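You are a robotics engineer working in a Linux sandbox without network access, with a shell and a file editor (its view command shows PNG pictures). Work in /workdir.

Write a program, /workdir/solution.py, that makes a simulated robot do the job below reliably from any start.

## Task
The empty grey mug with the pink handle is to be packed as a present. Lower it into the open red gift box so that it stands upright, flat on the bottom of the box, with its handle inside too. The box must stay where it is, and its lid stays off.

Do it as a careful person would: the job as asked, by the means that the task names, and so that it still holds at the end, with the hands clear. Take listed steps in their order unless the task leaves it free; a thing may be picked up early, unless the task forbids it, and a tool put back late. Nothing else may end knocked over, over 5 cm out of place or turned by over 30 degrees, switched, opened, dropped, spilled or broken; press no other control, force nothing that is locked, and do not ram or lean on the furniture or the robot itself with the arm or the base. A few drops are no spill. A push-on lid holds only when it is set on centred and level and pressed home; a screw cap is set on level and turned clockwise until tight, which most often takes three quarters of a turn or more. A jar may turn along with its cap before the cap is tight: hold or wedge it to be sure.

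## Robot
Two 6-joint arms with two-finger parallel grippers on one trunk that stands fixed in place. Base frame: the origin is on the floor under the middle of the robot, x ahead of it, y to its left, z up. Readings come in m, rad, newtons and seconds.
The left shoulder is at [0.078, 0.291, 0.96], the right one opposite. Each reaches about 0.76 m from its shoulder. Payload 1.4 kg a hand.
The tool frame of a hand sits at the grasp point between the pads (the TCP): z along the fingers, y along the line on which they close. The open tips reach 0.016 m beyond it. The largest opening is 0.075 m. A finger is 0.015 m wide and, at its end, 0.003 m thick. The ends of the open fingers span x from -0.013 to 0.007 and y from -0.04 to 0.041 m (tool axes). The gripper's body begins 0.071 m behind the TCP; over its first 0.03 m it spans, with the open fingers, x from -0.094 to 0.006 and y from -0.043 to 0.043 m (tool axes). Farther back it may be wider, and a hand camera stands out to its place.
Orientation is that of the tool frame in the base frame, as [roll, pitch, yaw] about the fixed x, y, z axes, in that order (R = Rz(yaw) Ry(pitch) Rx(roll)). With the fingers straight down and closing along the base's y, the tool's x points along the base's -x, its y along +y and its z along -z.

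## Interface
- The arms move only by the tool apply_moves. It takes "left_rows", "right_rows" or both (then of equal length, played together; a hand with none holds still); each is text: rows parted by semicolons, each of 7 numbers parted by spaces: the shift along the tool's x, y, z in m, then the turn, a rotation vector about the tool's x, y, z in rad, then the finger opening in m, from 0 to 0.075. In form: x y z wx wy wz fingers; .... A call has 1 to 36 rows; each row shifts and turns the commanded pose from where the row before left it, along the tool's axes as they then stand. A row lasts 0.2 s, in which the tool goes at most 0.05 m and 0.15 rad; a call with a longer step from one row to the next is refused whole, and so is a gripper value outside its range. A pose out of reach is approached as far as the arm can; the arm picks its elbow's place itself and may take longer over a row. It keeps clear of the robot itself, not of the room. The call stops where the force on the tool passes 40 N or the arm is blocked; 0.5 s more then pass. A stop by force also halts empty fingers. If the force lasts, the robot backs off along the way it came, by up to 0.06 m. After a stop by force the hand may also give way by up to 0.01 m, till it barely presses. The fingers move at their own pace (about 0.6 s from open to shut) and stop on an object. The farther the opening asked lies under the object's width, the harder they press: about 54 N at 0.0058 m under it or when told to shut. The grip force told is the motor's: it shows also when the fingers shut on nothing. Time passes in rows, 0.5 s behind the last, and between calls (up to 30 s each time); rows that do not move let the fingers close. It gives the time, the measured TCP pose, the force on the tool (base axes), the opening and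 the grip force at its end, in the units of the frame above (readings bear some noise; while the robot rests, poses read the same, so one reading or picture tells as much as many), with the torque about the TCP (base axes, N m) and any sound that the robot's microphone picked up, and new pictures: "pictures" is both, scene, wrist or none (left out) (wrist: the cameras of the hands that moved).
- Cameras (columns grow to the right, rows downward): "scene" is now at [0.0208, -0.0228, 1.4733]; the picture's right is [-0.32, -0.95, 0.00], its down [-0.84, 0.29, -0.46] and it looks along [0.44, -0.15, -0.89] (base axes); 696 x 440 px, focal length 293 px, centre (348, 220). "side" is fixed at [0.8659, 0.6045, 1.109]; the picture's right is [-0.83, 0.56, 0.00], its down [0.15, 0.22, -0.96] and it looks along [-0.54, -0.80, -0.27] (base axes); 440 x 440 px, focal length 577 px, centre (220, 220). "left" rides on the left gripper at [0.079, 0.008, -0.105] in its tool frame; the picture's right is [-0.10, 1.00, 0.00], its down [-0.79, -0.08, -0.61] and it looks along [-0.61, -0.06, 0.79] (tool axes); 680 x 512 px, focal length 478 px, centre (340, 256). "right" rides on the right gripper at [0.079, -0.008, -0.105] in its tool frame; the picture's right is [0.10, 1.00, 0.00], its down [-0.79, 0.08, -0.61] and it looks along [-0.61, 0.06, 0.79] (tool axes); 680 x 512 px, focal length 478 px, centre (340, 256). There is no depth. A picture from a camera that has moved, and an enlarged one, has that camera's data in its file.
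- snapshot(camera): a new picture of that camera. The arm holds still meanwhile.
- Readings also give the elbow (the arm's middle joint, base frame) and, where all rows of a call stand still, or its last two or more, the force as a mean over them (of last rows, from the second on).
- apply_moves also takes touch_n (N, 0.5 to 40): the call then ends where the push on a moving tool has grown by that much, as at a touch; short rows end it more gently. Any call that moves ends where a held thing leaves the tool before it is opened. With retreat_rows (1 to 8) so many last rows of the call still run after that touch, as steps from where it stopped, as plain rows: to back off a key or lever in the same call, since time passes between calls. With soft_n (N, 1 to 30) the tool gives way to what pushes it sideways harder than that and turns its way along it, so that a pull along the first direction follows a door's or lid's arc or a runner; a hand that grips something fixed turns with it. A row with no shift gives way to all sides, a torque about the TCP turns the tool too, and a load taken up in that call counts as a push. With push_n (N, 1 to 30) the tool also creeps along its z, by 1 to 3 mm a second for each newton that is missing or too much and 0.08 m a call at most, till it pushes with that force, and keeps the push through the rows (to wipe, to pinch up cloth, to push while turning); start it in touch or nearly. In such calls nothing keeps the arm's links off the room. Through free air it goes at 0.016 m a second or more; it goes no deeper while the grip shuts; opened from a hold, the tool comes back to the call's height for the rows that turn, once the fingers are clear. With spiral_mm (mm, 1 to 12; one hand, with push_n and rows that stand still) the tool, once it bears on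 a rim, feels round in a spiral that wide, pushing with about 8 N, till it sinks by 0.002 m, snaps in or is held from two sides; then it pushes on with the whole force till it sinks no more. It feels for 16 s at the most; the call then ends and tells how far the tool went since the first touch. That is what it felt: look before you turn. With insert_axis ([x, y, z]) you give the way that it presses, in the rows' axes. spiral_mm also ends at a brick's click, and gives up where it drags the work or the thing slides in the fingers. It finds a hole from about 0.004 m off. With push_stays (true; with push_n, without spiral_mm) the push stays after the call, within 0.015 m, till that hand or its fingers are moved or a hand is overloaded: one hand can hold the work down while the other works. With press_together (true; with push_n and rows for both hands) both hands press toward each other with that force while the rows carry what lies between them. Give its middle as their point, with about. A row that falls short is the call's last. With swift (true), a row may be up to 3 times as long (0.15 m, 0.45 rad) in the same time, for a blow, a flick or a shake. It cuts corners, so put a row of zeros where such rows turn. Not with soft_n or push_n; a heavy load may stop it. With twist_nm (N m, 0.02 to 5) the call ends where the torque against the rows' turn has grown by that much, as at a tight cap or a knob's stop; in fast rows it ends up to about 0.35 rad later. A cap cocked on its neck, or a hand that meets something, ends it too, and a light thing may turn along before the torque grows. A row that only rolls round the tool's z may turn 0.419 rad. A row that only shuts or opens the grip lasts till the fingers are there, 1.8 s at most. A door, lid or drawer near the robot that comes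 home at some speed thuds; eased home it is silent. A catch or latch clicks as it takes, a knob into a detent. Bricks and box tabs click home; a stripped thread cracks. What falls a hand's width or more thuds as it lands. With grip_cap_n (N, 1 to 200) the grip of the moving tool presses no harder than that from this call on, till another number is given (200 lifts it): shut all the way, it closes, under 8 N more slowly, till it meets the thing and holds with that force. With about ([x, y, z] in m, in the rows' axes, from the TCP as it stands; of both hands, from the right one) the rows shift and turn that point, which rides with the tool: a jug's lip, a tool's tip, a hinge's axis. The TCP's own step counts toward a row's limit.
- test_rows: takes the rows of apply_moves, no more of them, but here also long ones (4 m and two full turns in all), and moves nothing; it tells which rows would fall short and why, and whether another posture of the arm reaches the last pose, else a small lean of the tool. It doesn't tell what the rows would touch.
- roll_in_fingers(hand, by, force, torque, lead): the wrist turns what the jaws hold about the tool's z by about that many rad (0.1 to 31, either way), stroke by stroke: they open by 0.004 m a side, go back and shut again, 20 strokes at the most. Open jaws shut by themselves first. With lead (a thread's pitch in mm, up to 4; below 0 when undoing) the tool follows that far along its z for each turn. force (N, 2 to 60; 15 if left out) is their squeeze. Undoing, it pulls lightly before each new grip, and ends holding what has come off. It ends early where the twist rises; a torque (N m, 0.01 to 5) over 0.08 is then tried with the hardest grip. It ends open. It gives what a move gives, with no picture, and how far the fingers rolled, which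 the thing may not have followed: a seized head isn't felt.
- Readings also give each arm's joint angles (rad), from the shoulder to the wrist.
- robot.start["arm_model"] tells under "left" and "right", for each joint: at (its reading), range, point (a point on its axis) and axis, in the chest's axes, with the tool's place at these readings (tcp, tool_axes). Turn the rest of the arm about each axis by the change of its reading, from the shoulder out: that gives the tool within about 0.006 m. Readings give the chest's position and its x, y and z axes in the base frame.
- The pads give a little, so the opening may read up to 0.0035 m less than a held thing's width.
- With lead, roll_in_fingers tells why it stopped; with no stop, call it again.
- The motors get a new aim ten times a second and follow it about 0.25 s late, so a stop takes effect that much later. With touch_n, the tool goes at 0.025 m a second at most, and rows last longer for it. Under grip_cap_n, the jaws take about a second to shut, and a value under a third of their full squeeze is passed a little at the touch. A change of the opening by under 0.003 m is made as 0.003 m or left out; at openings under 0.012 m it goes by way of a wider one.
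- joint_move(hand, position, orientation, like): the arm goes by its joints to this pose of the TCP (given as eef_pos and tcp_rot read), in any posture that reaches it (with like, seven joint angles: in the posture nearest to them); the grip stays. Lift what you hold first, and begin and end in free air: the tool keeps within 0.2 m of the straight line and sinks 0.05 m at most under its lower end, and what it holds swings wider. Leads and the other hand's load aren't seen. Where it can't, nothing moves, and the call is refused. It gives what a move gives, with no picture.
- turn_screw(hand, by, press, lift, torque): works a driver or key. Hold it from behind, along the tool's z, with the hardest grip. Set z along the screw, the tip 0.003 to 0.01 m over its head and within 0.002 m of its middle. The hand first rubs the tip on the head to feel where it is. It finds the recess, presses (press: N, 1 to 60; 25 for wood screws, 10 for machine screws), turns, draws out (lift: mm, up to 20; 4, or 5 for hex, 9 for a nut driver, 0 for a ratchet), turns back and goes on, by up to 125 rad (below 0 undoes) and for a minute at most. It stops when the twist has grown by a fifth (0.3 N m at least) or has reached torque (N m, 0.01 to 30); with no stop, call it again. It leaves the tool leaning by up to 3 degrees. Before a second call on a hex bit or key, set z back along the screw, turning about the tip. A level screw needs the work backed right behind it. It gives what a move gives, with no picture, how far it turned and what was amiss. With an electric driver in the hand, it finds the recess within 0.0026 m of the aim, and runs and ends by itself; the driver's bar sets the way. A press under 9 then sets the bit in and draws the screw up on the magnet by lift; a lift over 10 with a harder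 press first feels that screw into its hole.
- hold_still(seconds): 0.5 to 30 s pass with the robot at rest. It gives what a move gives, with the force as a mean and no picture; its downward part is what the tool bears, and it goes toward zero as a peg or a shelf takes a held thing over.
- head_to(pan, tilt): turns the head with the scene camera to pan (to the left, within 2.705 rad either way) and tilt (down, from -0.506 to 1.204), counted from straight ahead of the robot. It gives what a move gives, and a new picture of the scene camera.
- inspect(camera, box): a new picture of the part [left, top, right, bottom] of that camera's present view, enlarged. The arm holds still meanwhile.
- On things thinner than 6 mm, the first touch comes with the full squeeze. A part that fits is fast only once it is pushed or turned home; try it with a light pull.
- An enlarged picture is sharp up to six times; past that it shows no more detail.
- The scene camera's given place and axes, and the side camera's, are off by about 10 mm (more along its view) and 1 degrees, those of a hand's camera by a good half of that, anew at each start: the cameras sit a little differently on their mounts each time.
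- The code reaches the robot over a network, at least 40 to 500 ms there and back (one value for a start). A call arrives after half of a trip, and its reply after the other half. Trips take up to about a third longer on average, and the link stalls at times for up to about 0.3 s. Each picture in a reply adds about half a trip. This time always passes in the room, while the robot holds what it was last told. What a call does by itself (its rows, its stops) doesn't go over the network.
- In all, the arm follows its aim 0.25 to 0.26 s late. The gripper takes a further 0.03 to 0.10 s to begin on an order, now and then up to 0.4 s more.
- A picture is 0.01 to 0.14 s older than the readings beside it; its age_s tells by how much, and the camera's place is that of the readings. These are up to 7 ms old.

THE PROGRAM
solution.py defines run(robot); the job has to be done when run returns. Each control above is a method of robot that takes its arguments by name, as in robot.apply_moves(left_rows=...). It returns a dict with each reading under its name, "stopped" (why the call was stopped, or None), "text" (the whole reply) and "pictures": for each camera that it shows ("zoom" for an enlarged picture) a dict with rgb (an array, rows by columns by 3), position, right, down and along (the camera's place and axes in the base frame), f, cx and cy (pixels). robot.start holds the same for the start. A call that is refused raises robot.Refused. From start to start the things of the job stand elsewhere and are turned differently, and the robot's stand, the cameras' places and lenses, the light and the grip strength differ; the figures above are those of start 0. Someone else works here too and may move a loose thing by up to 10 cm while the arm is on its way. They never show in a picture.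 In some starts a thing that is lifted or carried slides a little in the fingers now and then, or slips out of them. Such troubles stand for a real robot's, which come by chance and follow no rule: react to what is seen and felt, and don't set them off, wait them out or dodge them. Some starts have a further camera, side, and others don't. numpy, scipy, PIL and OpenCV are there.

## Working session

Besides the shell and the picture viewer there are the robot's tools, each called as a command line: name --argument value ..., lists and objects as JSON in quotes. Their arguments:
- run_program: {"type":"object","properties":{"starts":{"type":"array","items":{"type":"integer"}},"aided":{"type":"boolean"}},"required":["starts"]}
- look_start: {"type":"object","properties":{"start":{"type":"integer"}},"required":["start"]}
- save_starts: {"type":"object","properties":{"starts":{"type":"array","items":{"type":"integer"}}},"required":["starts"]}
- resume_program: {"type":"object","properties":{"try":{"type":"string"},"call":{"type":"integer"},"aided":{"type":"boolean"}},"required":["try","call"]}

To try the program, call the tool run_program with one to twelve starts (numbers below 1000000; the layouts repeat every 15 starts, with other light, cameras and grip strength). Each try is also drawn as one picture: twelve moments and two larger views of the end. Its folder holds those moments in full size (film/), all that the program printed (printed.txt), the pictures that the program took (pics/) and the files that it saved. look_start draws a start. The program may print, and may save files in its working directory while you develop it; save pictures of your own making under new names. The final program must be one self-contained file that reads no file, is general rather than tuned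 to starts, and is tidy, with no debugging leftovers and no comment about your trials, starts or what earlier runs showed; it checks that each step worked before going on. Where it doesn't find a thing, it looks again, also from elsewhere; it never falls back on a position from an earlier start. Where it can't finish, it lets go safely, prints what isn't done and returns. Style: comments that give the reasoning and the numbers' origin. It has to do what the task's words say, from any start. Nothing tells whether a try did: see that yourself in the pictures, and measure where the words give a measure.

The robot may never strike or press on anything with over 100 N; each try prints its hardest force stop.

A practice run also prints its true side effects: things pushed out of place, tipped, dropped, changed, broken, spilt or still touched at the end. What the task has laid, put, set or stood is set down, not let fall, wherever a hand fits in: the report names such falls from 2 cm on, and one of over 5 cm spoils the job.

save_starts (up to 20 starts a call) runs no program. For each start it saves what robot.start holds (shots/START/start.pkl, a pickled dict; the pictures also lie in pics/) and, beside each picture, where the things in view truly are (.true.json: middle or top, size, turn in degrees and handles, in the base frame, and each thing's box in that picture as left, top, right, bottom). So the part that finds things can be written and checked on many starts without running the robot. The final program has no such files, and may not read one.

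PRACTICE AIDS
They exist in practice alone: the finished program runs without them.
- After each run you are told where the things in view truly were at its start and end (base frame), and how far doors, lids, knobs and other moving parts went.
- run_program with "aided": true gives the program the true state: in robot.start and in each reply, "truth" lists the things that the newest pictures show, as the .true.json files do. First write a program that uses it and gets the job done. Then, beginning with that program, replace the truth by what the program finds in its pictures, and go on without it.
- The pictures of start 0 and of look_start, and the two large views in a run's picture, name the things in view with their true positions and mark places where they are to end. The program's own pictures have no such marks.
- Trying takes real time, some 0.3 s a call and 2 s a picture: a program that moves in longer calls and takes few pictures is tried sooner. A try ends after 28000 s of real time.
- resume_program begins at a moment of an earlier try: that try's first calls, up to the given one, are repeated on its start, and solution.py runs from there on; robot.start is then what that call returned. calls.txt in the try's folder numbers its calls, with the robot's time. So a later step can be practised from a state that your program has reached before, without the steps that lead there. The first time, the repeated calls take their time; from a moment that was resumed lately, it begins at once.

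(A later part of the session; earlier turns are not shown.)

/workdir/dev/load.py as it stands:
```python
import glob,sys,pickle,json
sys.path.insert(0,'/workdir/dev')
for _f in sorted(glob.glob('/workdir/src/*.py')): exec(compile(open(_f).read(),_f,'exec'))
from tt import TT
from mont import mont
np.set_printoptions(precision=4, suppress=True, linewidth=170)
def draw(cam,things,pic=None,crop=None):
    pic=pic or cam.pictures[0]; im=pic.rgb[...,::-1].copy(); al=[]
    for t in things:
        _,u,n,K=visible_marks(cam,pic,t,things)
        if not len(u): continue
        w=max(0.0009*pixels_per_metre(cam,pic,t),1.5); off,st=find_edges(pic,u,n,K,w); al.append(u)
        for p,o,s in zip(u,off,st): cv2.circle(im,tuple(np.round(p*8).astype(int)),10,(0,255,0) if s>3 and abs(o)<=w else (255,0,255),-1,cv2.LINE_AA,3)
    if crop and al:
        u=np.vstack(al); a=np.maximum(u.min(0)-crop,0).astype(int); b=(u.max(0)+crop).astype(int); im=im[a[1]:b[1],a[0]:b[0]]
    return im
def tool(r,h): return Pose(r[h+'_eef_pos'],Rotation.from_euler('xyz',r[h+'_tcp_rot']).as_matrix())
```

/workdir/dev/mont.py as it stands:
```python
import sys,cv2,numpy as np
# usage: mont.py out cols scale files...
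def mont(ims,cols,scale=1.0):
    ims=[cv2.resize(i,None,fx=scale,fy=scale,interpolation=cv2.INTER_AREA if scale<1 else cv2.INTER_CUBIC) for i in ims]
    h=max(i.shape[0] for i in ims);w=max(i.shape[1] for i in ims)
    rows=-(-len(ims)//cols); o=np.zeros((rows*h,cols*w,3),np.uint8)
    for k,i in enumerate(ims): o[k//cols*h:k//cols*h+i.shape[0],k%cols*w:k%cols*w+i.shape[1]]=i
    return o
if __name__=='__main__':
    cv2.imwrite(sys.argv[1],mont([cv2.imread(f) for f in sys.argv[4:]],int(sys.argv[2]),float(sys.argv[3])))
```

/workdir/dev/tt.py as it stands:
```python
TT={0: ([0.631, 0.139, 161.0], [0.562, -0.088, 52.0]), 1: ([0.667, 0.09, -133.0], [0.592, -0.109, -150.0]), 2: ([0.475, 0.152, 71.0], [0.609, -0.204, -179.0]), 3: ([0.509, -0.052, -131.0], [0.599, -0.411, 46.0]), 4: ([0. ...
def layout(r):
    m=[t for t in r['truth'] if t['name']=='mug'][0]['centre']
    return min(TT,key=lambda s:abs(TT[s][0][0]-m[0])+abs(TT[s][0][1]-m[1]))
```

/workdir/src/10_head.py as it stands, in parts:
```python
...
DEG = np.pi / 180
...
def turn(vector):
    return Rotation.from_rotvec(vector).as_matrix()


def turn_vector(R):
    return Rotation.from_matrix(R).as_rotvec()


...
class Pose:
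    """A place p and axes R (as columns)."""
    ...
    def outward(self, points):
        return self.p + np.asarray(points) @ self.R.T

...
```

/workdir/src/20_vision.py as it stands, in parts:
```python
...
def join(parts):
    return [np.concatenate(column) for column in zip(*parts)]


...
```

```bash
cd /workdir; cat > dev/j1.py <<'E'
exec(open('dev/load.py').read())
def fk(m,chest,q):
    T=Pose(np.add(m['tcp'],chest),np.array(m['tool_axes']).T); pts=[];ax=[]; A=Pose(np.zeros(3),np.eye(3))
    for j in range(7):
        a=np.array(m['axis'][j]); p=np.add(m['point'][j],chest); pts.append(A.outward(p)); ax.append(A.R@a)
        R=turn(a*(q[j]-m['at'][j])); A=A@Pose(p-R@p,R)
    T=A@T; ax=np.array(ax); return T,np.c_[np.cross(ax,T.p-pts),ax].T
def ik(m,chest,G,q):
    q=np.array(q)
    for i in range(20):
        T,J=fk(m,chest,q); q=q+np.linalg.lstsq(J,np.r_[G.p-T.p,turn_vector(G.R@T.R.T)],rcond=1e-6)[0]
    return q
if __name__=='__main__':
  for run in sys.argv[1:]:
    st,log=pickle.load(open(f'runs/{run}/log.pkl','rb')); h='left'; m=st['arm_model'][h]; ch=st['chest position']; cmd=tool(st,h); qp=np.array(st[h+'_joint angles'])
    for n,k,r in log:
        if n!='apply_moves' or h+'_rows' not in k: continue
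        for row in k[h+'_rows'].split(';'):
            v=np.array(row.split(),float); cmd=cmd@Pose(v[:3],turn(v[3:6]))
        q=np.array(r[h+'_joint angles']); T,J=fk(m,ch,q); q0=ik(m,ch,tool(r,h),q); qc=ik(m,ch,cmd,q); I=[0,1,3,4,5,6]
        print(' '.join('%5.1f'%x for x in((q-qp)/DEG)[I]),'|',' '.join('%5.2f'%x for x in((qc-q0)/DEG)[I]),'|',' '.join('%5.2f'%x for x in J[2,[1,3,4]]),'%.4f'%r[h+'_grip_width'],'%.1f'%(np.linalg.norm(T.p-tool(r,h).p)*1e3),r[h+'_wrist_force'][2]); qp=q
E
python3 dev/j1.py 006_start6; python3 dev/j1.py 005_start6 | sed -n '7,13p'
```

```text
 -6.2  -5.4   6.8  -0.8  -0.1  10.5 | -0.10 -0.43  0.17 -0.09 -0.54  0.27 | -0.21 -0.21  0.04 0.0751 0.3 2.0
 49.5  21.1   4.3 -71.2  -4.1  17.9 |  0.16  1.13 -1.73  0.68  0.01 -0.56 | -0.47 -0.37 -0.14 0.0451 0.7 -0.5
  1.7  22.3 -27.7  -1.1   2.3  -1.4 |  0.37  0.90 -0.78  0.43  0.64 -0.30 | -0.58 -0.40 -0.16 0.0451 0.4 -0.6
  0.4   0.5  -1.1   1.5   1.0   0.1 |  0.29  0.81 -1.01  1.00  0.41 -0.06 | -0.58 -0.40 -0.16 0.0451 0.7 0.1
  0.1   3.2   3.2  -6.1   0.0   0.0 |  0.17  0.98 -0.04  0.03  0.21  0.10 | -0.58 -0.39 -0.16 0.0451 0.9 2.1
  0.0   0.3   0.9  -0.9   0.0   0.0 |  0.05  0.90 -0.03 -0.13  0.10  0.31 | -0.58 -0.39 -0.16 0.0451 0.3 2.0
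  0.0   0.1   0.0   0.0  -0.2   0.0 |  0.03  0.83 -0.11 -0.10  0.25  0.30 | -0.58 -0.39 -0.16 0.0086 0.3 3.0
  0.0  -0.1  -0.1   0.2  -0.1   0.1 |  0.09  0.04 -0.90  1.47  0.32  0.27 | -0.58 -0.39 -0.16 0.0086 1.0 -0.5
  0.0  -0.1  -0.7   1.7   0.1   0.1 |  0.10 -0.71 -1.03  1.42  0.25  0.09 | -0.58 -0.39 -0.15 0.0084 0.9 -2.4
  0.0  -0.1  -1.5   3.9   0.2   0.0 |  0.10 -1.38 -0.57 -0.55  0.09  0.15 | -0.57 -0.38 -0.15 0.0084 0.8 -4.2
  0.0  -0.1  -0.9   2.5   0.1   0.0 |  0.05 -2.18 -0.38 -1.42 -0.08  0.14 | -0.57 -0.38 -0.14 0.0084 0.4 -4.6
  0.0  -0.4  -0.6   2.3   0.1  -0.1 |  0.09 -2.65 -0.55 -2.11 -0.11  0.18 | -0.57 -0.38 -0.14 0.0084 0.9 -5.6
 -0.1  -1.0  -0.6   1.4   0.0  -0.1 |  0.09 -2.48 -0.91 -1.66 -0.22  0.32 | -0.57 -0.38 -0.14 0.0084 0.5 -5.4
  0.1  -1.1  -0.5   1.7   0.2   0.0 |  0.05 -2.15 -1.49 -1.52 -0.37  0.30 | -0.56 -0.38 -0.14 0.0084 0.5 -6.4
 -0.1  -0.9  -1.1   1.9  -0.1   0.0 |  0.12 -2.04 -1.31 -1.76 -0.35  0.31 | -0.56 -0.38 -0.14 0.0084 0.6 -5.6
  0.0   0.0  -0.1   0.0   0.0   0.0 |  0.12 -2.04 -1.23 -1.83 -0.35  0.31 | -0.56 -0.38 -0.14 0.0084 0.4 -6.0
  0.0   0.0   0.0   0.0   0.0   0.0 |  0.14 -1.99 -1.30 -1.70 -0.29  0.36 | -0.56 -0.38 -0.14 0.0084 0.4 -4.8
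 -0.1  -1.5  -4.2   5.8   0.0  -0.1 |  0.19 -2.14 -1.23 -1.79 -0.35  0.32 | -0.56 -0.39 -0.14 0.0084 0.6 -5.7
  0.1  -0.1   0.0   0.0   0.0   0.0 |  0.14 -2.14 -1.00 -1.91 -0.33  0.33 | -0.56 -0.39 -0.14 0.0084 0.7 -5.4
  0.0   0.1   0.1  -1.2   0.0   0.0 |  0.08 -1.68  0.26 -2.64 -0.32  0.37 | -0.57 -0.39 -0.14 0.0084 0.3 -1.6
  0.0   0.1   1.6  -1.8   0.1   0.1 |  0.07 -1.26 -0.02 -2.67 -0.31  0.36 | -0.57 -0.39 -0.14 0.0084 0.6 -1.6
  0.1   0.1   1.4  -1.9   0.0   0.0 | -0.00 -0.79 -0.04 -2.71 -0.46  0.27 | -0.57 -0.39 -0.14 0.0084 0.3 -0.8
  0.0   0.2   1.2  -1.8   0.0   0.0 |  0.04 -0.30  0.03 -2.82 -0.30  0.35 | -0.57 -0.39 -0.14 0.0084 0.8 -0.8
  0.0   0.6   1.5  -1.8   0.0   0.0 |  0.08 -0.22 -0.29 -2.86 -0.29  0.40 | -0.57 -0.39 -0.14 0.0084 1.4 -0.1
  0.0   0.9   0.6  -1.7   0.0   0.0 |  0.08 -0.33  0.06 -2.99 -0.29  0.39 | -0.57 -0.39 -0.14 0.0084 0.4 -0.1
  0.0   0.9   0.6  -1.5   0.0   0.0 |  0.06 -0.45  0.32 -3.13 -0.31  0.37 | -0.57 -0.38 -0.14 0.0084 0.3 -0.1
  0.0   0.8   1.2  -2.0   0.0   0.0 |  0.09 -0.31 -0.18 -2.77 -0.28  0.39 | -0.57 -0.38 -0.14 0.0084 0.2 -0.6
  0.1   0.8   0.7  -1.7   0.1   0.0 | -0.03 -0.13 -0.16 -2.68 -0.46  0.29 | -0.57 -0.38 -0.15 0.0084 0.5 0.1
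  0.0   0.3   0.4  -2.0  -0.1   0.1 |  0.01  0.50  0.23 -2.49 -0.28  0.34 | -0.57 -0.38 -0.15 0.0084 0.2 1.6
  0.0   0.4   0.4  -2.1  -0.2   0.0 |  0.03  1.17  0.31 -1.83 -0.11  0.24 | -0.58 -0.39 -0.15 0.0084 0.6 2.9
  0.0   0.3   0.1  -1.1  -0.2   0.1 |  0.01  1.89  0.87 -2.43  0.04  0.17 | -0.58 -0.39 -0.16 0.0084 0.5 6.2
  0.0   0.3   0.0  -1.1   0.0   0.0 |  0.02  1.60  0.82 -1.28  0.13  0.18 | -0.58 -0.39 -0.16 0.0224 0.8 3.6
  0.0  -2.4  -4.4   9.2   0.0  -0.1 |  0.03 -0.85 -0.60  0.07 -0.02  0.20 | -0.58 -0.39 -0.15 0.0224 0.7 -2.8
-50.6 -48.6  26.8  63.1  -1.2 -16.5 | -0.03  0.48 -0.81  0.49  0.36 -0.02 | -0.22 -0.24  0.01 0.0751 0.3 -2.6
 -0.1   0.0   0.0   0.1  -0.2   0.2 | -0.05  0.82 -0.13 -0.10 -0.11  0.03 | -0.58 -0.39 -0.16 0.0086 0.8 2.1
  0.0  -1.3  -2.6   9.8   0.3  -0.1 | -0.04 -1.96 -2.47 -1.07 -0.28 -0.10 | -0.56 -0.38 -0.14 0.0086 0.7 -6.8
 -0.1  -4.8  -2.9  -0.6   0.0  -0.7 |  0.03 -0.12 -1.50 -1.67 -0.46  0.55 | -0.59 -0.41 -0.17 0.0078 0.0 -3.7
  0.2   5.4   2.8  -5.8   0.0   0.5 |  0.05 -0.27 -0.54 -2.56 -0.63  0.69 | -0.59 -0.40 -0.16 0.0076 1.2 -0.8
 -0.1   0.6   0.0  -0.3   0.0   0.0 |  0.16 -0.58 -0.31 -2.89 -0.65  0.68 | -0.59 -0.39 -0.16 0.0076 0.9 -1.9
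  0.0   0.2   0.2  -0.7   0.0   0.0 |  0.10 -0.40 -0.19 -2.91 -0.56  0.66 | -0.59 -0.39 -0.16 0.0076 0.3 -0.1
  0.0   0.3   0.3  -0.7   0.0   0.0 |  0.13 -0.25 -0.34 -2.79 -0.59  0.67 | -0.59 -0.39 -0.16 0.0076 0.4 0.1
```

```bash
cd /workdir && ls -la . src dev runs && cat src/10_head.py src/30_arm.py
```

```text
.:
total 72
drwxr-xr-x  8 agent agent  4096 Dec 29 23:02 .
drwxr-xr-x 22 root  root   4096 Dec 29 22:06 ..
drwxr-xr-x  2 agent agent  4096 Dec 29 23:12 dev
drwxr-xr-x  2 agent agent  4096 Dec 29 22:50 pics
drwxr-xr-x 13 agent agent  4096 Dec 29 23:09 runs
drwxr-xr-x 17 agent agent  4096 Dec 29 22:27 shots
-rw-r--r--  1 agent agent   638 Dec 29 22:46 show_truth.py
-rw-r--r--  1 agent agent 35524 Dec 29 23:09 solution.py
drwxr-xr-x  2 agent agent  4096 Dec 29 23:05 src
drwxr-xr-x  3 agent agent  4096 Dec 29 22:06 start0

dev:
total 80
drwxr-xr-x 2 agent agent 4096 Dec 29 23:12 .
drwxr-xr-x 8 agent agent 4096 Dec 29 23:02 ..
-rw-r--r-- 1 agent agent 1055 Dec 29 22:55 c1.py
-rw-r--r-- 1 agent agent 3358 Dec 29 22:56 c2.py
-rw-r--r-- 1 agent agent 5072 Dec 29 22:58 c3.py
-rw-r--r-- 1 agent agent 1075 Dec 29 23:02 c4.py
-rw-r--r-- 1 agent agent 1310 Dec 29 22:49 e1.py
-rw-r--r-- 1 agent agent 1112 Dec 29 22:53 e2.py
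-rw-r--r-- 1 agent agent 4495 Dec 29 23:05 e3.py
-rw-r--r-- 1 agent agent 4609 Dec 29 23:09 e4.py
-rw-r--r-- 1 agent agent 5839 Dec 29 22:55 fit0.py
-rw-r--r-- 1 agent agent 1385 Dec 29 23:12 j1.py
-rw-r--r-- 1 agent agent 2523 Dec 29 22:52 lib0.py
-rw-r--r-- 1 agent agent  976 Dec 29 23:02 load.py
-rw-r--r-- 1 agent agent  596 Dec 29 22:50 mont.py
-rw-r--r-- 1 agent agent  939 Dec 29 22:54 tt.py

runs:
total 52
drwxr-xr-x 13 agent agent 4096 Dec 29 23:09 .
drwxr-xr-x  8 agent agent 4096 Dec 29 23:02 ..
drwxr-xr-x  4 agent agent 4096 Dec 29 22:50 002_start0
drwxr-xr-x  4 agent agent 4096 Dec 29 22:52 003_start0
drwxr-xr-x  4 agent agent 4096 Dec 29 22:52 003_start12
drwxr-xr-x  4 agent agent 4096 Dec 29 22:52 003_start6
drwxr-xr-x  4 agent agent 4096 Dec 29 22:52 003_start8
drwxr-xr-x  4 agent agent 4096 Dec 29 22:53 004_start0
drwxr-xr-x  4 agent agent 4096 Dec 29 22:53 004_start10
drwxr-xr-x  4 agent agent 4096 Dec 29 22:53 004_start6
drwxr-xr-x  4 agent agent 4096 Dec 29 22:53 004_start8
drwxr-xr-x  4 agent agent 4096 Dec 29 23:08 005_start6
drwxr-xr-x  4 agent agent 4096 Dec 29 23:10 006_start6

src:
total 44
drwxr-xr-x 2 agent agent  4096 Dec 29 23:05 .
drwxr-xr-x 8 agent agent  4096 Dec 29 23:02 ..
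-rw-r--r-- 1 agent agent  2604 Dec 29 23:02 10_head.py
-rw-r--r-- 1 agent agent 20686 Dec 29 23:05 20_vision.py
-rw-r--r-- 1 agent agent  7606 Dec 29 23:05 30_arm.py
"""Pack the grey mug into the open red gift box."""
import itertools

import cv2
import numpy as np
from scipy.interpolate import CubicSpline
from scipy.spatial import ConvexHull
from scipy.spatial.transform import Rotation

# ---------------------------------------------------------------------------
# Shapes, in m, measured on the things themselves.  The origin of mug and box is
# the middle of the foot, z is up, and the mug's handle points along its x.
# ---------------------------------------------------------------------------
TABLE_Z = 0.75                      # a first guess; the fit may move it
MUG_H, MUG_R, MUG_BORE = 0.100, 0.0403, 0.0363
MUG_FOOT_R, MUG_FOOT_Z = 0.0393, 0.0037     # where the wall rounds into the foot
HANDLE_PATH = [(0.042, 0.084), (0.056, 0.087), (0.068, 0.078), (0.072, 0.060),
               (0.067, 0.040), (0.055, 0.028), (0.042, 0.022)]  # the tube's middle (x, z)
HANDLE_TUBE = 0.0058                # the tube's radius
BOX_H, BOX_OUT = 0.0962, 0.0645     # height and half width of the red outside
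BOX_LINING = 0.0639                 # half width of the white lining at the rim
BOX_ROOM, BOX_FLOOR = 0.062, 0.004  # half width of the free room, height of its floor

UP = np.array([0.0, 0.0, 1.0])
DEG = np.pi / 180
FIXED = 1e-6                        # the doubt of what a fit must leave alone


def turn(vector):
    return Rotation.from_rotvec(vector).as_matrix()


def turn_vector(R):
    return Rotation.from_matrix(R).as_rotvec()


def unit(v):
    return v / np.maximum(np.linalg.norm(v, axis=-1, keepdims=True), 1e-12)


def heading(angle):
    """The level unit vector(s) at this angle from x."""
    return np.stack([np.cos(angle), np.sin(angle), np.zeros_like(angle, float)], -1)


def wrap(angle):
    return (angle + np.pi) % (2 * np.pi) - np.pi


class Pose:
    """A place p and axes R (as columns)."""

    def __init__(self, p, R):
        self.p, self.R = np.array(p, float), np.array(R, float)

    def __matmul__(self, other):
        return Pose(self.p + self.R @ other.p, self.R @ other.R)

    def inv(self):
        return Pose(-self.p @ self.R, self.R.T)

    def outward(self, points):
        return self.p + np.asarray(points) @ self.R.T

    def inward(self, points):
        return (np.asarray(points) - self.p) @ self.R

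    def shifted(self, by):
        return Pose(self.p + by, self.R)

    @property
    def yaw(self):
        return np.arctan2(self.R[1, 0], self.R[0, 0])

    @property
    def lean(self):
        return np.arccos(np.clip(self.R[2, 2], -1, 1))


def upright(p, yaw):
    return Pose(p, turn(yaw * UP))


# ---------------------------------------------------------------------------
# The arms.  All goals are true poses, in the frame that the head camera sets;
# each arm keeps how its true pose differs from its reading.
# ---------------------------------------------------------------------------
OPEN = 0.075
POINTING_DOWN = np.diag([-1.0, 1.0, -1.0])


class Trouble(Exception):
    """A step did not work as planned."""


def tool_axes(azimuth, tilt):
    """Fingers `tilt` from straight down towards `azimuth`, closing level across that way."""
    return turn(azimuth * UP) @ turn((0, -tilt, 0)) @ POINTING_DOWN


def between(a, b, share):
    return Pose(a.p + share * (b.p - a.p), turn(share * turn_vector(b.R @ a.R.T)) @ a.R)


class Link:
    """The robot, with its newest readings."""

    def __init__(self, robot):
        self.robot, self.now = robot, dict(robot.start)

    def call(self, name, **arguments):
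        reply = getattr(self.robot, name)(**arguments)
        self.now.update(reply)
        return reply

    def picture(self, camera):
        return Picture(self.call("snapshot", camera=camera)["pictures"][camera])


class Arm:
    def __init__(self, link, side):
        self.link, self.side = link, side
        self.sign = 1 if side == "left" else -1
        self.opening = OPEN
        self.error = Pose(np.zeros(3), np.eye(3))       # true pose = reading @ error
        self.mount = None                               # the camera in the tool frame
        self.mount_measured = False
        start = link.robot.start
        model = start["arm_model"][side]
        base, shoulder, _, elbow, wrist, swivel, roll = np.array(model["point"]) + start["chest position"]
        tool = Pose(np.add(model["tcp"], start["chest position"]), np.array(model["tool_axes"]).T)
        self.base = np.r_[base[:2], shoulder[2]]
        self.shoulder_out = np.linalg.norm(shoulder - self.base)
        self.upper, self.fore = np.linalg.norm(elbow - shoulder), np.linalg.norm(wrist - elbow)
        # The last two axes cross in one point, which lies in the arm's upright plane.
        axes = np.array(model["axis"][5:7]).T
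        cross = swivel + axes[:, 0] * np.linalg.lstsq(axes, roll - swivel, rcond=None)[0][0]
        self.cross, self.neck = tool.inward(cross), np.linalg.norm(cross - wrist)

    def reading(self):
        now = self.link.now
        return Pose(now[self.side + "_eef_pos"],
                    Rotation.from_euler("xyz", now[self.side + "_tcp_rot"]).as_matrix())

    def pose(self):
        return self.reading() @ self.error

    def width(self):
        return self.link.now[self.side + "_grip_width"]

    def joints_at(self, reading):
        """Shoulder and wrist joint for this tool pose, and the unit vector along the neck."""
        cross = reading.outward(self.cross)
        out = unit((cross - self.base) * (1, 1, 0))
        neck = unit(out * (out @ reading.R[:, 2]) + UP * reading.R[2, 2])
        return self.base + self.shoulder_out * out, cross - self.neck * neck, neck

    def spare_reach(self, pose):
        """How far (m) the arm could stretch beyond this pose; below zero if it can't get there."""
        shoulder, wrist, neck = self.joints_at(pose @ self.error.inv())
        span = np.linalg.norm(wrist - shoulder)
        spare = self.upper + self.fore - span
        if spare > 0:
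            fold = np.arccos(np.clip((span ** 2 + self.fore ** 2 - self.upper ** 2) / (2 * span * self.fore), -1, 1))
            forearm = np.arcsin((wrist[2] - shoulder[2]) / span) - fold
            bend = forearm - np.arctan2(neck[2], neck @ unit((wrist - self.base) * (1, 1, 0)))
            if bend > 98 * DEG:             # the wrist's range ends 102 degrees down from the forearm
                return -0.01
        return spare

    def screens(self):
        """What this arm hides from the other cameras."""
        pose = self.pose()
        _, wrist, _ = self.joints_at(self.reading())
        elbow = np.array(self.link.now[self.side + "_elbow"])
        link = block((-0.04, 0.04), (-0.04, 0.04), (-0.04, 0.04))
        stalk = solid(block((0.0, 0.1), (-0.025, 0.025), (-0.135, -0.09)))
        return [(pose, hand_solids(self.width()) + [stalk]),
                (upright(np.zeros(3), 0), [solid(np.vstack([link + wrist, link + elbow]))])]

    def rows(self, goals, step, opening):
        """Rows from where the tool is read to be through these goals, in straight lines."""
        rows, here = [], self.reading()
        for goal in goals:
            goal = goal @ self.error.inv()
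            swing = turn_vector(here.R.T @ goal.R)
            count = int(max(np.linalg.norm(goal.p - here.p) / step, np.linalg.norm(swing) / (3 * step))) + 1
            for i in range(count):
                shift = (goal.p - here.p) / count @ between(here, goal, i / count).R
                rows.append(" ".join("%.5f" % v for v in (*shift, *swing / count, opening)))
            here = goal
        return rows

    def play(self, rows, **options):
        for i in range(0, len(rows), 36):
            reply = self.link.call("apply_moves", **{self.side + "_rows": "; ".join(rows[i:i + 36])}, **options)
            if reply["stopped"]:
                return reply["stopped"]
        return None

    def move(self, *goals, step=0.035, **options):
        """Go through the goals, `step` m a row.  Returns why the arm stopped short, if it did."""
        return self.play(self.rows(goals, step, self.opening), **options)

    def settle(self, goal, within=0.002, tries=3):
        """The soft joints come to rest some mm off: make up for that."""
        for _ in range(tries):
            here = self.pose()
            if np.linalg.norm(goal.p - here.p) < within and np.linalg.norm(turn_vector(goal.R @ here.R.T)) < DEG:
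                break
            stopped = self.move(goal, step=0.01)
            if stopped:
                return stopped
        return None

    def grip(self, opening, **options):
        self.opening = opening
        return self.play(["0 0 0 0 0 0 %.4f" % opening] * 3, **options)

    def measure_mount(self):
        """Find the camera's place on the hand from the open fingers in its picture."""
        picture = self.link.picture(self.side)
        told = self.reading().inv() @ picture.told
        camera = Camera(told, doubt(0.006, 0.6 * DEG), [picture])
        fingers = Body(upright(np.zeros(3), 0), doubt(FIXED, FIXED),
                       lambda eye: finger_marks(self.width()), middle=np.zeros(3))
        lock_on(camera, fingers, camera, 0.018, depths=np.arange(-0.012, 0.013, 0.004))
        fit([camera], [fingers], (0.003, 0.002, 0.002, 0.001, 0.001, 0.0006, 0.0006))
        self.mount_measured = agreement(camera, fingers)[0] > 0.7
        self.mount = camera.pose() if self.mount_measured else told

    def camera(self, metres, radians, screens=()):
        """A new picture of the hand's camera, expected where the hand is believed to be."""
        picture = self.link.picture(self.side)
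        return Camera(self.pose() @ self.mount, doubt(metres, radians), [picture], screens,
                      own=(self.mount.inv(), hand_solids(self.width())))

    def learn(self, camera):
        """Take the fitted pose of the hand's camera as the truth about the hand."""
        self.error = self.reading().inv() @ camera.pose() @ self.mount.inv()

    def parking(self, wide=0.0):
        """Beside the head camera's view of the table, with the light floor behind the fingers."""
        return Pose((0.23 - 0.6 * wide, self.sign * (0.45 + wide), 1.0), tool_axes(self.sign * 0.3, 0))
```

```bash
cd /workdir && cat src/20_vision.py
```

```text
# ---------------------------------------------------------------------------
# Seeing.  There is no depth and no camera is quite where it is said to be, so
# edge models of known size are fitted to the pictures, together with the
# cameras' own poses.  A model is a set of marks: a point on an edge, the edge's
# direction, the side on which a colour channel is higher, and that channel.
# ---------------------------------------------------------------------------
LIGHT, WHITE, RED, PINK, EITHER = range(5)      # EITHER: an edge of unknown sign


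def join(parts):
    return [np.concatenate(column) for column in zip(*parts)]


def line_marks(a, b, side, channel, count):
    a, b = np.array(a, float), np.array(b, float)
    share = (np.arange(count)[:, None] + 0.5) / count
    return (a + share * (b - a), np.tile(unit(b - a), (count, 1)),
            np.tile(np.array(side, float), (count, 1)), np.full(count, channel))


def arc_marks(radius, z, angles, outward, upward, channel):
    out = heading(angles)
    return (radius * out + z * UP, np.cross(UP, out), outward * out + upward * UP,
            np.full(len(angles), channel))


def solid(points):
    """The planes of the convex solid round these points."""
    return np.unique(ConvexHull(points).equations.round(9), axis=0)


def block(xs, ys, zs):
    return np.array(list(itertools.product(xs, ys, zs)), float)


def blocked(planes, points, eye):
    """Which of the points does the solid hide from the eye?"""
    start = points @ planes[:, :3].T + planes[:, 3]
    rate = (eye - points) @ planes[:, :3].T
    share = -start / np.where(abs(rate) < 1e-12, 1e-12, rate)
    enters = np.where(rate <= -1e-12, share, 0).max(1)
    leaves = np.where(rate > -1e-12, share, 1).min(1)
    return np.maximum(enters, 0) < np.minimum(leaves, 1)


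def handle_line(steps):
    spline = CubicSpline(np.arange(len(HANDLE_PATH)), [(x, 0, z) for x, z in HANDLE_PATH])
    return spline(steps), unit(spline(steps, 1))


MUG_SOLID = solid([MUG_R * 1.03 * heading(a) + z * UP
                   for a in np.arange(0, 360, 15) * DEG for z in (0, MUG_H + 0.001)])
BOX_SOLIDS = [solid(block((BOX_ROOM, BOX_OUT + 0.001), (-BOX_OUT, BOX_OUT), (0, BOX_H + 0.001))
                    @ turn(k * 90 * DEG * UP)) for k in range(4)]


def body_marks(eye):
    """The mug without its handle: both edges of the bright rim, the flanks and the foot."""
    ring = np.arange(48) * np.pi / 24
    facing = np.arctan2(eye[1], eye[0])
    half = np.arccos(min(MUG_R / np.hypot(eye[0], eye[1]), 1))
    parts = [arc_marks(MUG_R, MUG_H, ring, -1, 0, LIGHT),
             arc_marks(MUG_BORE, MUG_H, ring, 1, 0, LIGHT),
             arc_marks(MUG_FOOT_R, MUG_FOOT_Z, facing + np.linspace(-0.9, 0.9, 14) * half, 0, 1, EITHER)]
    for out in heading(facing + np.array([-half, half])):
        parts.append(line_marks(MUG_FOOT_R * out + 0.008 * UP, MUG_R * out + (MUG_H - 0.004) * UP,
                                -out, EITHER, 20))
    return join(parts)


def handle_marks(eye):
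    middle, along = handle_line(np.linspace(0.4, 5.6, 18))
    across = unit(np.cross(along, eye - middle))
    marks = join([(middle + side * HANDLE_TUBE * across, along, -side * across, np.full(len(middle), PINK))
                  for side in (-1, 1)])
    free = ~blocked(MUG_SOLID, marks[0], eye)
    return [column[free] for column in marks]


def mug_marks(eye):
    return join([body_marks(eye), handle_marks(eye)])


def box_marks(eye):
    """The white lining's rim, and the outline of the red walls that face the eye."""
    parts = []
    for k in range(4):
        out, along = heading(k * 90 * DEG), heading((k + 1) * 90 * DEG)
        faces = eye @ out > BOX_OUT
        parts.append(line_marks(BOX_LINING * (out - 0.94 * along) + BOX_H * UP,
                                BOX_LINING * (out + 0.94 * along) + BOX_H * UP, -out, WHITE, 20))
        if faces:
            parts.append(line_marks(BOX_OUT * (out - 0.9 * along), BOX_OUT * (out + 0.9 * along), UP, RED, 10))
        if faces != (eye @ along > BOX_OUT):
            corner = BOX_OUT * (out + along)
            parts.append(line_marks(corner + 0.006 * UP, corner + (BOX_H - 0.006) * UP,
                                    -along if faces else -out, RED, 12))
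    return join(parts)


# A finger's outline in the tool frame as (x, thickness beyond its pad, z): the
# back of the edge that faces the hand's camera, and the far edge of the pad.
FINGER_BACK = [(0.0075, 0.0016, 0.0163), (0.0075, 0.0067, -0.0097), (0.0075, 0.012, -0.0217)]
FINGER_EDGE = [(0.0065, 0, 0.0171), (-0.004, 0, 0.0167), (-0.0131, 0, 0.0078), (-0.0245, 0, -0.0097)]


def finger_marks(opening):
    parts = []
    for side, path in itertools.product((-1, 1), (FINGER_BACK, FINGER_EDGE)):
        path = (np.array(path) + (0, opening / 2, 0)) * (1, side, 1)
        parts += [line_marks(a, b, (0, 1, 0), EITHER, 10) for a, b in zip(path, path[1:])]
    return join(parts)


def hand_solids(opening):
    """Fingers, palm and wrist in the tool frame, a little oversize: what they hide is ignored."""
    finger = np.vstack([block((-0.01, 0.009), (-0.002, 0.005), (0.019,)),
                        block((-0.09, 0.014), (-0.002, 0.027), (-0.06,))]) + (0, opening / 2, 0)
    return [solid(finger), solid(finger * (1, -1, 1)),
            solid(block((-0.097, 0.016), (-0.055, 0.055), (-0.1, -0.055))),
            solid(block((-0.08, -0.006), (-0.037, 0.037), (-0.28, -0.1)))]


class Body(Pose):
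    """A pose for the fit to find.  It is expected where it is first put, give or take
    `doubt`: three shifts (m) and three turns (rad), in the base axes."""

    def __init__(self, pose, doubt, marks=None, solids=(), middle=0.07 * UP):
        super().__init__(pose.p, pose.R)
        self.expected = Pose(pose.p, pose.R)
        self.doubt = np.array(doubt, float)
        self.marks, self.solids, self.middle = marks, solids, middle

    def put(self, pose):
        self.p, self.R = pose.p.copy(), pose.R.copy()

    def pose(self):
        return Pose(self.p, self.R)


def doubt(metres, radians):
    return [metres] * 3 + [radians] * 3


def standing(across, height, yaw):
    """The doubt of a thing that stands on the table."""
    return [across, across, height, FIXED, FIXED, yaw]


def mug_body(pose, doubts):
    return Body(pose, doubts, mug_marks, [MUG_SOLID])


def box_body(pose, doubts):
    return Body(pose, doubts, box_marks, BOX_SOLIDS)


class Picture:
    def __init__(self, data):
        self.rgb, self.f = data["rgb"], data["f"]
        self.centre = np.array([data["cx"], data["cy"]]) - 0.5      # as array indices
        self.size = np.array(self.rgb.shape[1::-1])
        axes = np.array([data["right"], data["down"], data["along"]]).T
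        self.told = Pose(data["position"], Rotation.from_matrix(axes).as_matrix())
        r, g, b = cv2.split(cv2.GaussianBlur(self.rgb.astype(np.float32), (0, 0), 0.8))
        # Red card, yellow ribbon and black table all lack blue, so blue marks the white lining.
        self.channels = [(r + g + b) / 3, b, r - b, r - g, b]

    def project(self, eye, points):
        local = eye.inward(points)
        return self.f * local[..., :2] / np.maximum(local[..., 2:], 1e-3) + self.centre

    def holds(self, pixels, margin=3):
        return ((pixels > margin) & (pixels < self.size - 1 - margin)).all(-1)


def look_up(image, pixels):
    flat = np.round(pixels).astype(int)
    return image[np.clip(flat[..., 1], 0, image.shape[0] - 1), np.clip(flat[..., 0], 0, image.shape[1] - 1)]


class Camera(Body):
    """One viewpoint with its pictures.  `screens` are (pose, solids) that stand in its view;
    `own` are solids in the camera's frame that ride with it."""

    def __init__(self, pose, doubts, pictures, screens=(), own=()):
        super().__init__(pose, doubts)
        self.pictures, self.screens = list(pictures), list(screens)
        self.own = own


def visible_marks(camera, picture, thing, others):
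    """The thing's marks in this picture: points, pixels, normals (to the high side), channels."""
    points, along, side, channel = thing.marks(thing.inward(camera.p))
    points = thing.outward(points)
    pixels = picture.project(camera, points)
    keep = picture.holds(pixels) & (camera.inward(points)[:, 2] > 0.03)
    screens = camera.screens + [(other, other.solids) for other in others if other is not thing]
    if camera.own:
        screens.append((camera @ camera.own[0], camera.own[1]))
    for pose, solids in screens:
        local, eye = pose.inward(points), pose.inward(camera.p)
        for planes in solids:
            keep &= ~blocked(planes, local, eye)
    tangent = unit(picture.project(camera, points + 1e-4 * along @ thing.R.T) - pixels)
    normal = np.stack([-tangent[:, 1], tangent[:, 0]], 1)
    high = picture.project(camera, points + 1e-4 * side @ thing.R.T) - pixels
    normal *= np.where((high * normal).sum(1) < 0, -1, 1)[:, None]
    return points[keep], pixels[keep], normal[keep], channel[keep]


def find_edges(picture, pixels, normal, channel, reach):
    """For each mark the offset (px) along its normal to the likeliest edge within `reach`,
    and that edge's slope in grey levels a pixel (0 where there is none)."""
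    steps = np.arange(-np.ceil(reach) - 1, np.ceil(reach) + 1.01, 0.5)
    tangent = np.stack([-normal[:, 1], normal[:, 0]], 1)
    grid = (pixels[:, None, None] + steps[:, None, None] * normal[:, None, None]
            + np.array([-1.5, 0, 1.5])[:, None] * tangent[:, None, None]).astype(np.float32)
    profile = np.zeros((len(pixels), len(steps)), np.float32)
    for c in np.unique(channel):
        rows = channel == c
        read = cv2.remap(picture.channels[c], grid[rows].reshape(rows.sum(), -1, 2), None,
                         cv2.INTER_LINEAR, borderMode=cv2.BORDER_REPLICATE)
        profile[rows] = read.reshape(rows.sum(), -1, 3).mean(2)
    slope = profile[:, 2:] - profile[:, :-2]
    slope[channel == EITHER] = abs(slope[channel == EITHER])
    before, here, after, steps = slope[:, :-2], slope[:, 1:-1], slope[:, 2:], steps[2:-2]
    peak = (here >= before) & (here > after) & (here > 2.0)         # 2 levels: above the grain
    merit = np.where(peak, np.sqrt(abs(here)) * np.exp(-0.5 * (steps / reach) ** 2), 0)
    at = np.arange(len(pixels)), merit.argmax(1)
    between = 0.25 * (before[at] - after[at]) / np.minimum(before[at] - 2 * here[at] + after[at], -1e-6)
    found = merit[at] > 0
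    return np.where(found, steps[at[1]] + between, 0), np.where(found, here[at], 0)


def pixels_per_metre(camera, picture, thing):
    return picture.f / max(camera.inward(thing.outward(thing.middle))[2], 0.05)


NARROWING = (0.006, 0.005, 0.004, 0.003, 0.002, 0.0015, 0.0012, 0.0012)


def fit(cameras, things, reaches=NARROWING):
    """Gauss-Newton on all poses at once, seeking edges ever nearer (m) to the model.
    Returns each body's covariance."""
    bodies = list(things) + list(cameras)
    slots = [slice(6 * i, 6 * i + 6) for i in range(len(bodies))]
    for reach in reaches:
        A = np.diag(np.concatenate([body.doubt for body in bodies]) ** -2.0)
        b = -A @ np.concatenate([np.r_[body.p - body.expected.p, turn_vector(body.R @ body.expected.R.T)]
                                 for body in bodies])
        for (i, thing), (k, camera) in itertools.product(enumerate(things), enumerate(cameras, len(things))):
            for picture in camera.pictures:
                points, pixels, normal, channel = visible_marks(camera, picture, thing, things)
                if not len(points):
                    continue
                scale = pixels_per_metre(camera, picture, thing)
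                window = max(reach * scale, 2.0)
                offset, slope = find_edges(picture, pixels, normal, channel, window)
                # An edge is trusted to 1 px or 0.5 mm; faint and stray ones count less.
                weight = (np.minimum(slope / 8, 1) / (1 + (offset / (0.4 * window)) ** 2) ** 2
                          / max(1.0, 0.0005 * scale) ** 2)
                local = camera.inward(points)
                pull = (np.c_[normal, -(normal * local[:, :2]).sum(1) / local[:, 2]]
                        * (picture.f / local[:, 2:])) @ camera.R.T
                J = np.zeros((len(points), len(b)))
                J[:, slots[i]] = np.c_[pull, np.cross(points - thing.p, pull)]
                J[:, slots[k]] = -np.c_[pull, np.cross(points - camera.p, pull)]
                A += J.T @ (J * weight[:, None])
                b += J.T @ (weight * offset)
        step = np.linalg.solve(A, b)
        for body, slot in zip(bodies, slots):
            body.put(Pose(body.p + step[slot][:3], turn(step[slot][3:]) @ body.R))
    covariance = np.linalg.inv(A)
    for body, slot in zip(bodies, slots):
        body.covariance = covariance[slot, slot]


def agreement(camera, thing, others=(), only=None):
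    """The share and the number of the thing's visible marks that lie on an edge."""
    hits = []
    for picture in camera.pictures:
        _, pixels, normal, channel = visible_marks(camera, picture, thing, others)
        keep = np.ones(len(pixels), bool) if only is None else channel == only
        if keep.any():
            window = max(0.0009 * pixels_per_metre(camera, picture, thing), 1.5)
            offset, slope = find_edges(picture, pixels[keep], normal[keep], channel[keep], window)
            hits += list((slope > 3) & (abs(offset) <= window))
    return (np.mean(hits) if hits else 0.0), int(np.sum(hits))


def lock_on(camera, thing, mover, reach, depths=(0,), rolls=(0,), others=()):
    """Slide the thing's outline over the first picture, by up to `reach` m, at several
    distances and rolls about the line of sight, and put `mover` (the camera or the thing)
    where the outline lies best on edges."""
    picture = camera.pictures[0]
    scale = pixels_per_metre(camera, picture, thing)
    shrink = max(1.0, 0.001 * scale)                # one cell is a millimetre or a pixel
    cells = int(reach * scale / shrink) + 1
    slopes = []
    for channel in picture.channels:
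        small = cv2.resize(channel, None, fx=1 / shrink, fy=1 / shrink, interpolation=cv2.INTER_AREA)
        slopes.append([np.pad(part, cells + 1) for part in np.gradient(cv2.GaussianBlur(small, (0, 0), 1.2))])
    start, middle = thing.pose(), thing.outward(thing.middle)
    sight = unit(middle - camera.p)
    best, best_pose = -1, start
    for depth, roll in itertools.product(depths, rolls):
        R = turn(roll * sight)
        thing.put(Pose(middle + depth * sight + R @ (start.p - middle), R @ start.R))
        _, pixels, normal, channel = visible_marks(camera, picture, thing, others)
        score = np.zeros((2 * cells + 1,) * 2, np.float32)
        for (x, y), (nx, ny), c in zip(np.round((pixels + 0.5) / shrink + 0.5).astype(int), normal, channel):
            part = np.s_[y:y + 2 * cells + 1, x:x + 2 * cells + 1]
            slope = slopes[c][1][part] * np.float32(nx) + slopes[c][0][part] * np.float32(ny)
            score += np.clip(0.5 * abs(slope) if c == EITHER else slope, 0, 5)
        merit = score.max() / (len(pixels) + 20)    # 20: a handful of marks proves little
        if merit > best:
            shift = (np.array(np.unravel_index(score.argmax(), score.shape))[::-1] - cells) * shrink
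            seen = unit(camera.R @ np.r_[(picture.project(camera, middle) + shift - picture.centre) / picture.f, 1])
            swing = turn(np.cross(sight, seen))
            best, best_pose = merit, Pose(camera.p + swing @ (thing.p - camera.p), swing @ thing.R)
    if mover is thing:
        thing.put(best_pose)
    else:
        thing.put(start)
        camera.put(start @ best_pose.inv() @ camera)


def sweep_table(camera, picture, height, step, score_of, count, apart):
    """The best few places on the table ahead (x, y, angle) for a score of many places."""
    xs, ys = np.meshgrid(np.arange(0.3, 0.9, step), np.arange(-0.8, 0.8, step))
    places = np.stack([xs.ravel(), ys.ravel(), np.full(xs.size, height)], 1)
    places = places[picture.holds(picture.project(camera, places + 0.05 * UP), 8)]
    if not len(places):
        return []
    score, angle = score_of(places)
    found = []
    while len(found) < count and score.max() > 0:
        i = score.argmax()
        found.append((upright(places[i], angle[i]), score[i]))
        score[np.linalg.norm(places - places[i], axis=1) < apart] = 0
    return found


def box_guesses(camera, picture, height):
    """Places where red walls stand round a pale opening."""
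    r, g, b = cv2.split(picture.rgb.astype(np.float32) + 4)
    red = ((r > 1.7 * b) & (r > 1.5 * g) & (r > 45)).astype(np.float32)
    pale = ((np.minimum(g, b) > 0.55 * r) & (b > 60)).astype(np.float32)

    def score_of(places):
        scores = []
        yaws = np.arange(0, 90, 10) * DEG
        for yaw in yaws:
            R = turn(yaw * UP)
            opening = block((-0.052, 0, 0.052), (-0.052, 0, 0.052), (BOX_H,)) @ R.T
            inside = look_up(pale, picture.project(camera, places[:, None] + opening)).mean(1)
            walls, weights = 0, 1e-9
            for k in range(4):
                face = block((BOX_OUT,), (-0.052, -0.025, 0.025, 0.052), (0.02, 0.05, 0.085))
                face = face @ turn((yaw + k * 90 * DEG) * UP).T
                weight = np.maximum(unit(camera.p - places) @ heading(yaw + k * 90 * DEG) - 0.1, 0)
                walls = walls + weight * look_up(red, picture.project(camera, places[:, None] + face)).mean(1)
                weights = weights + weight
            scores.append(inside * walls / weights)
        return np.max(scores, 0) - 0.3, yaws[np.argmax(scores, 0)]

    return [pose for pose, _ in sweep_table(camera, picture, height, 0.008, score_of, 3, 0.06)]


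def mug_guesses(camera, picture, height):
    """Places where a grey shape of the mug's size is lighter than the table all round."""
    r, g, b = cv2.split(cv2.GaussianBlur(picture.rgb.astype(np.float32), (0, 0), 0.7) + 8)
    grey = (np.maximum(np.maximum(r, g), b) < 1.45 * np.minimum(np.minimum(r, g), b)).astype(np.float32)
    level = np.log(b)

    def score_of(places):
        facing = np.arctan2(camera.p[1] - places[:, 1], camera.p[0] - places[:, 0])
        # The outline as (angle from the camera's side, height): far rim, flanks, foot.
        outline = ([(a, MUG_H) for a in range(90, 271, 20)] + [(a, 0.012) for a in range(-60, 61, 30)]
                   + [(a, z) for a in (-90, 90) for z in (0.02, 0.04, 0.06, 0.08)])
        angles, heights = np.array(outline).T
        out, base = heading(facing[:, None] + angles * DEG), places[:, None] + heights[:, None] * UP
        inner = picture.project(camera, base + (MUG_R - 0.005) * out)
        outer = picture.project(camera, base + (MUG_R + 0.012) * out)
        contrast = np.clip((look_up(level, inner) - look_up(level, outer)) / 0.4, -0.5, 1)
        filled = picture.project(camera, base + 0.5 * MUG_R * out)
        score = (contrast * look_up(grey, inner)).mean(1) * look_up(grey, filled).mean(1)
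        return score - 0.2, np.zeros(len(places))

    return [pose for pose, _ in sweep_table(camera, picture, height, 0.005, score_of, 5, 0.04)]


def handle_yaw(cameras, mug, others=()):
    """The turn of the mug about its axis that puts the handle on pink, and how many points
    of the handle's middle line then lie on pink."""
    middle, along = handle_line(np.linspace(0.5, 5.5, 24))
    turns = np.arange(-180, 180, 3) * DEG
    points = mug.outward(np.array([middle @ turn(a * UP).T for a in turns]))
    merit, hits = np.zeros(len(turns)), np.zeros(len(turns))
    for camera in cameras:
        flat = points.reshape(-1, 3)
        shown = ~blocked(MUG_SOLID, mug.inward(flat), mug.inward(camera.p))
        for pose, solids in camera.screens + [(other, other.solids) for other in others]:
            for planes in solids:
                shown &= ~blocked(planes, pose.inward(flat), pose.inward(camera.p))
        for picture in camera.pictures:
            r, g, b = cv2.split(cv2.GaussianBlur(picture.rgb.astype(np.float32), (0, 0), 1.5) + 4)
            # The handle has 1.3 to 2.5 times as much red as green, the red card more, grey less.
            pink = np.clip((r / g - 1.2) / 0.25, 0, 1) * np.clip((3.2 - r / g) / 0.6, 0, 1) * (b > 0.7 * g)
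            pixels = picture.project(camera, points)
            counts = shown.reshape(len(turns), -1) & picture.holds(pixels)
            value = look_up(pink, pixels)
            merit += (counts * (value - 0.5)).sum(1)
            hits += (counts * value).sum(1)
    best = np.convolve(np.r_[merit[-1], merit, merit[0]], np.ones(3), "valid").argmax()
    return turns[best], hits[best]
```

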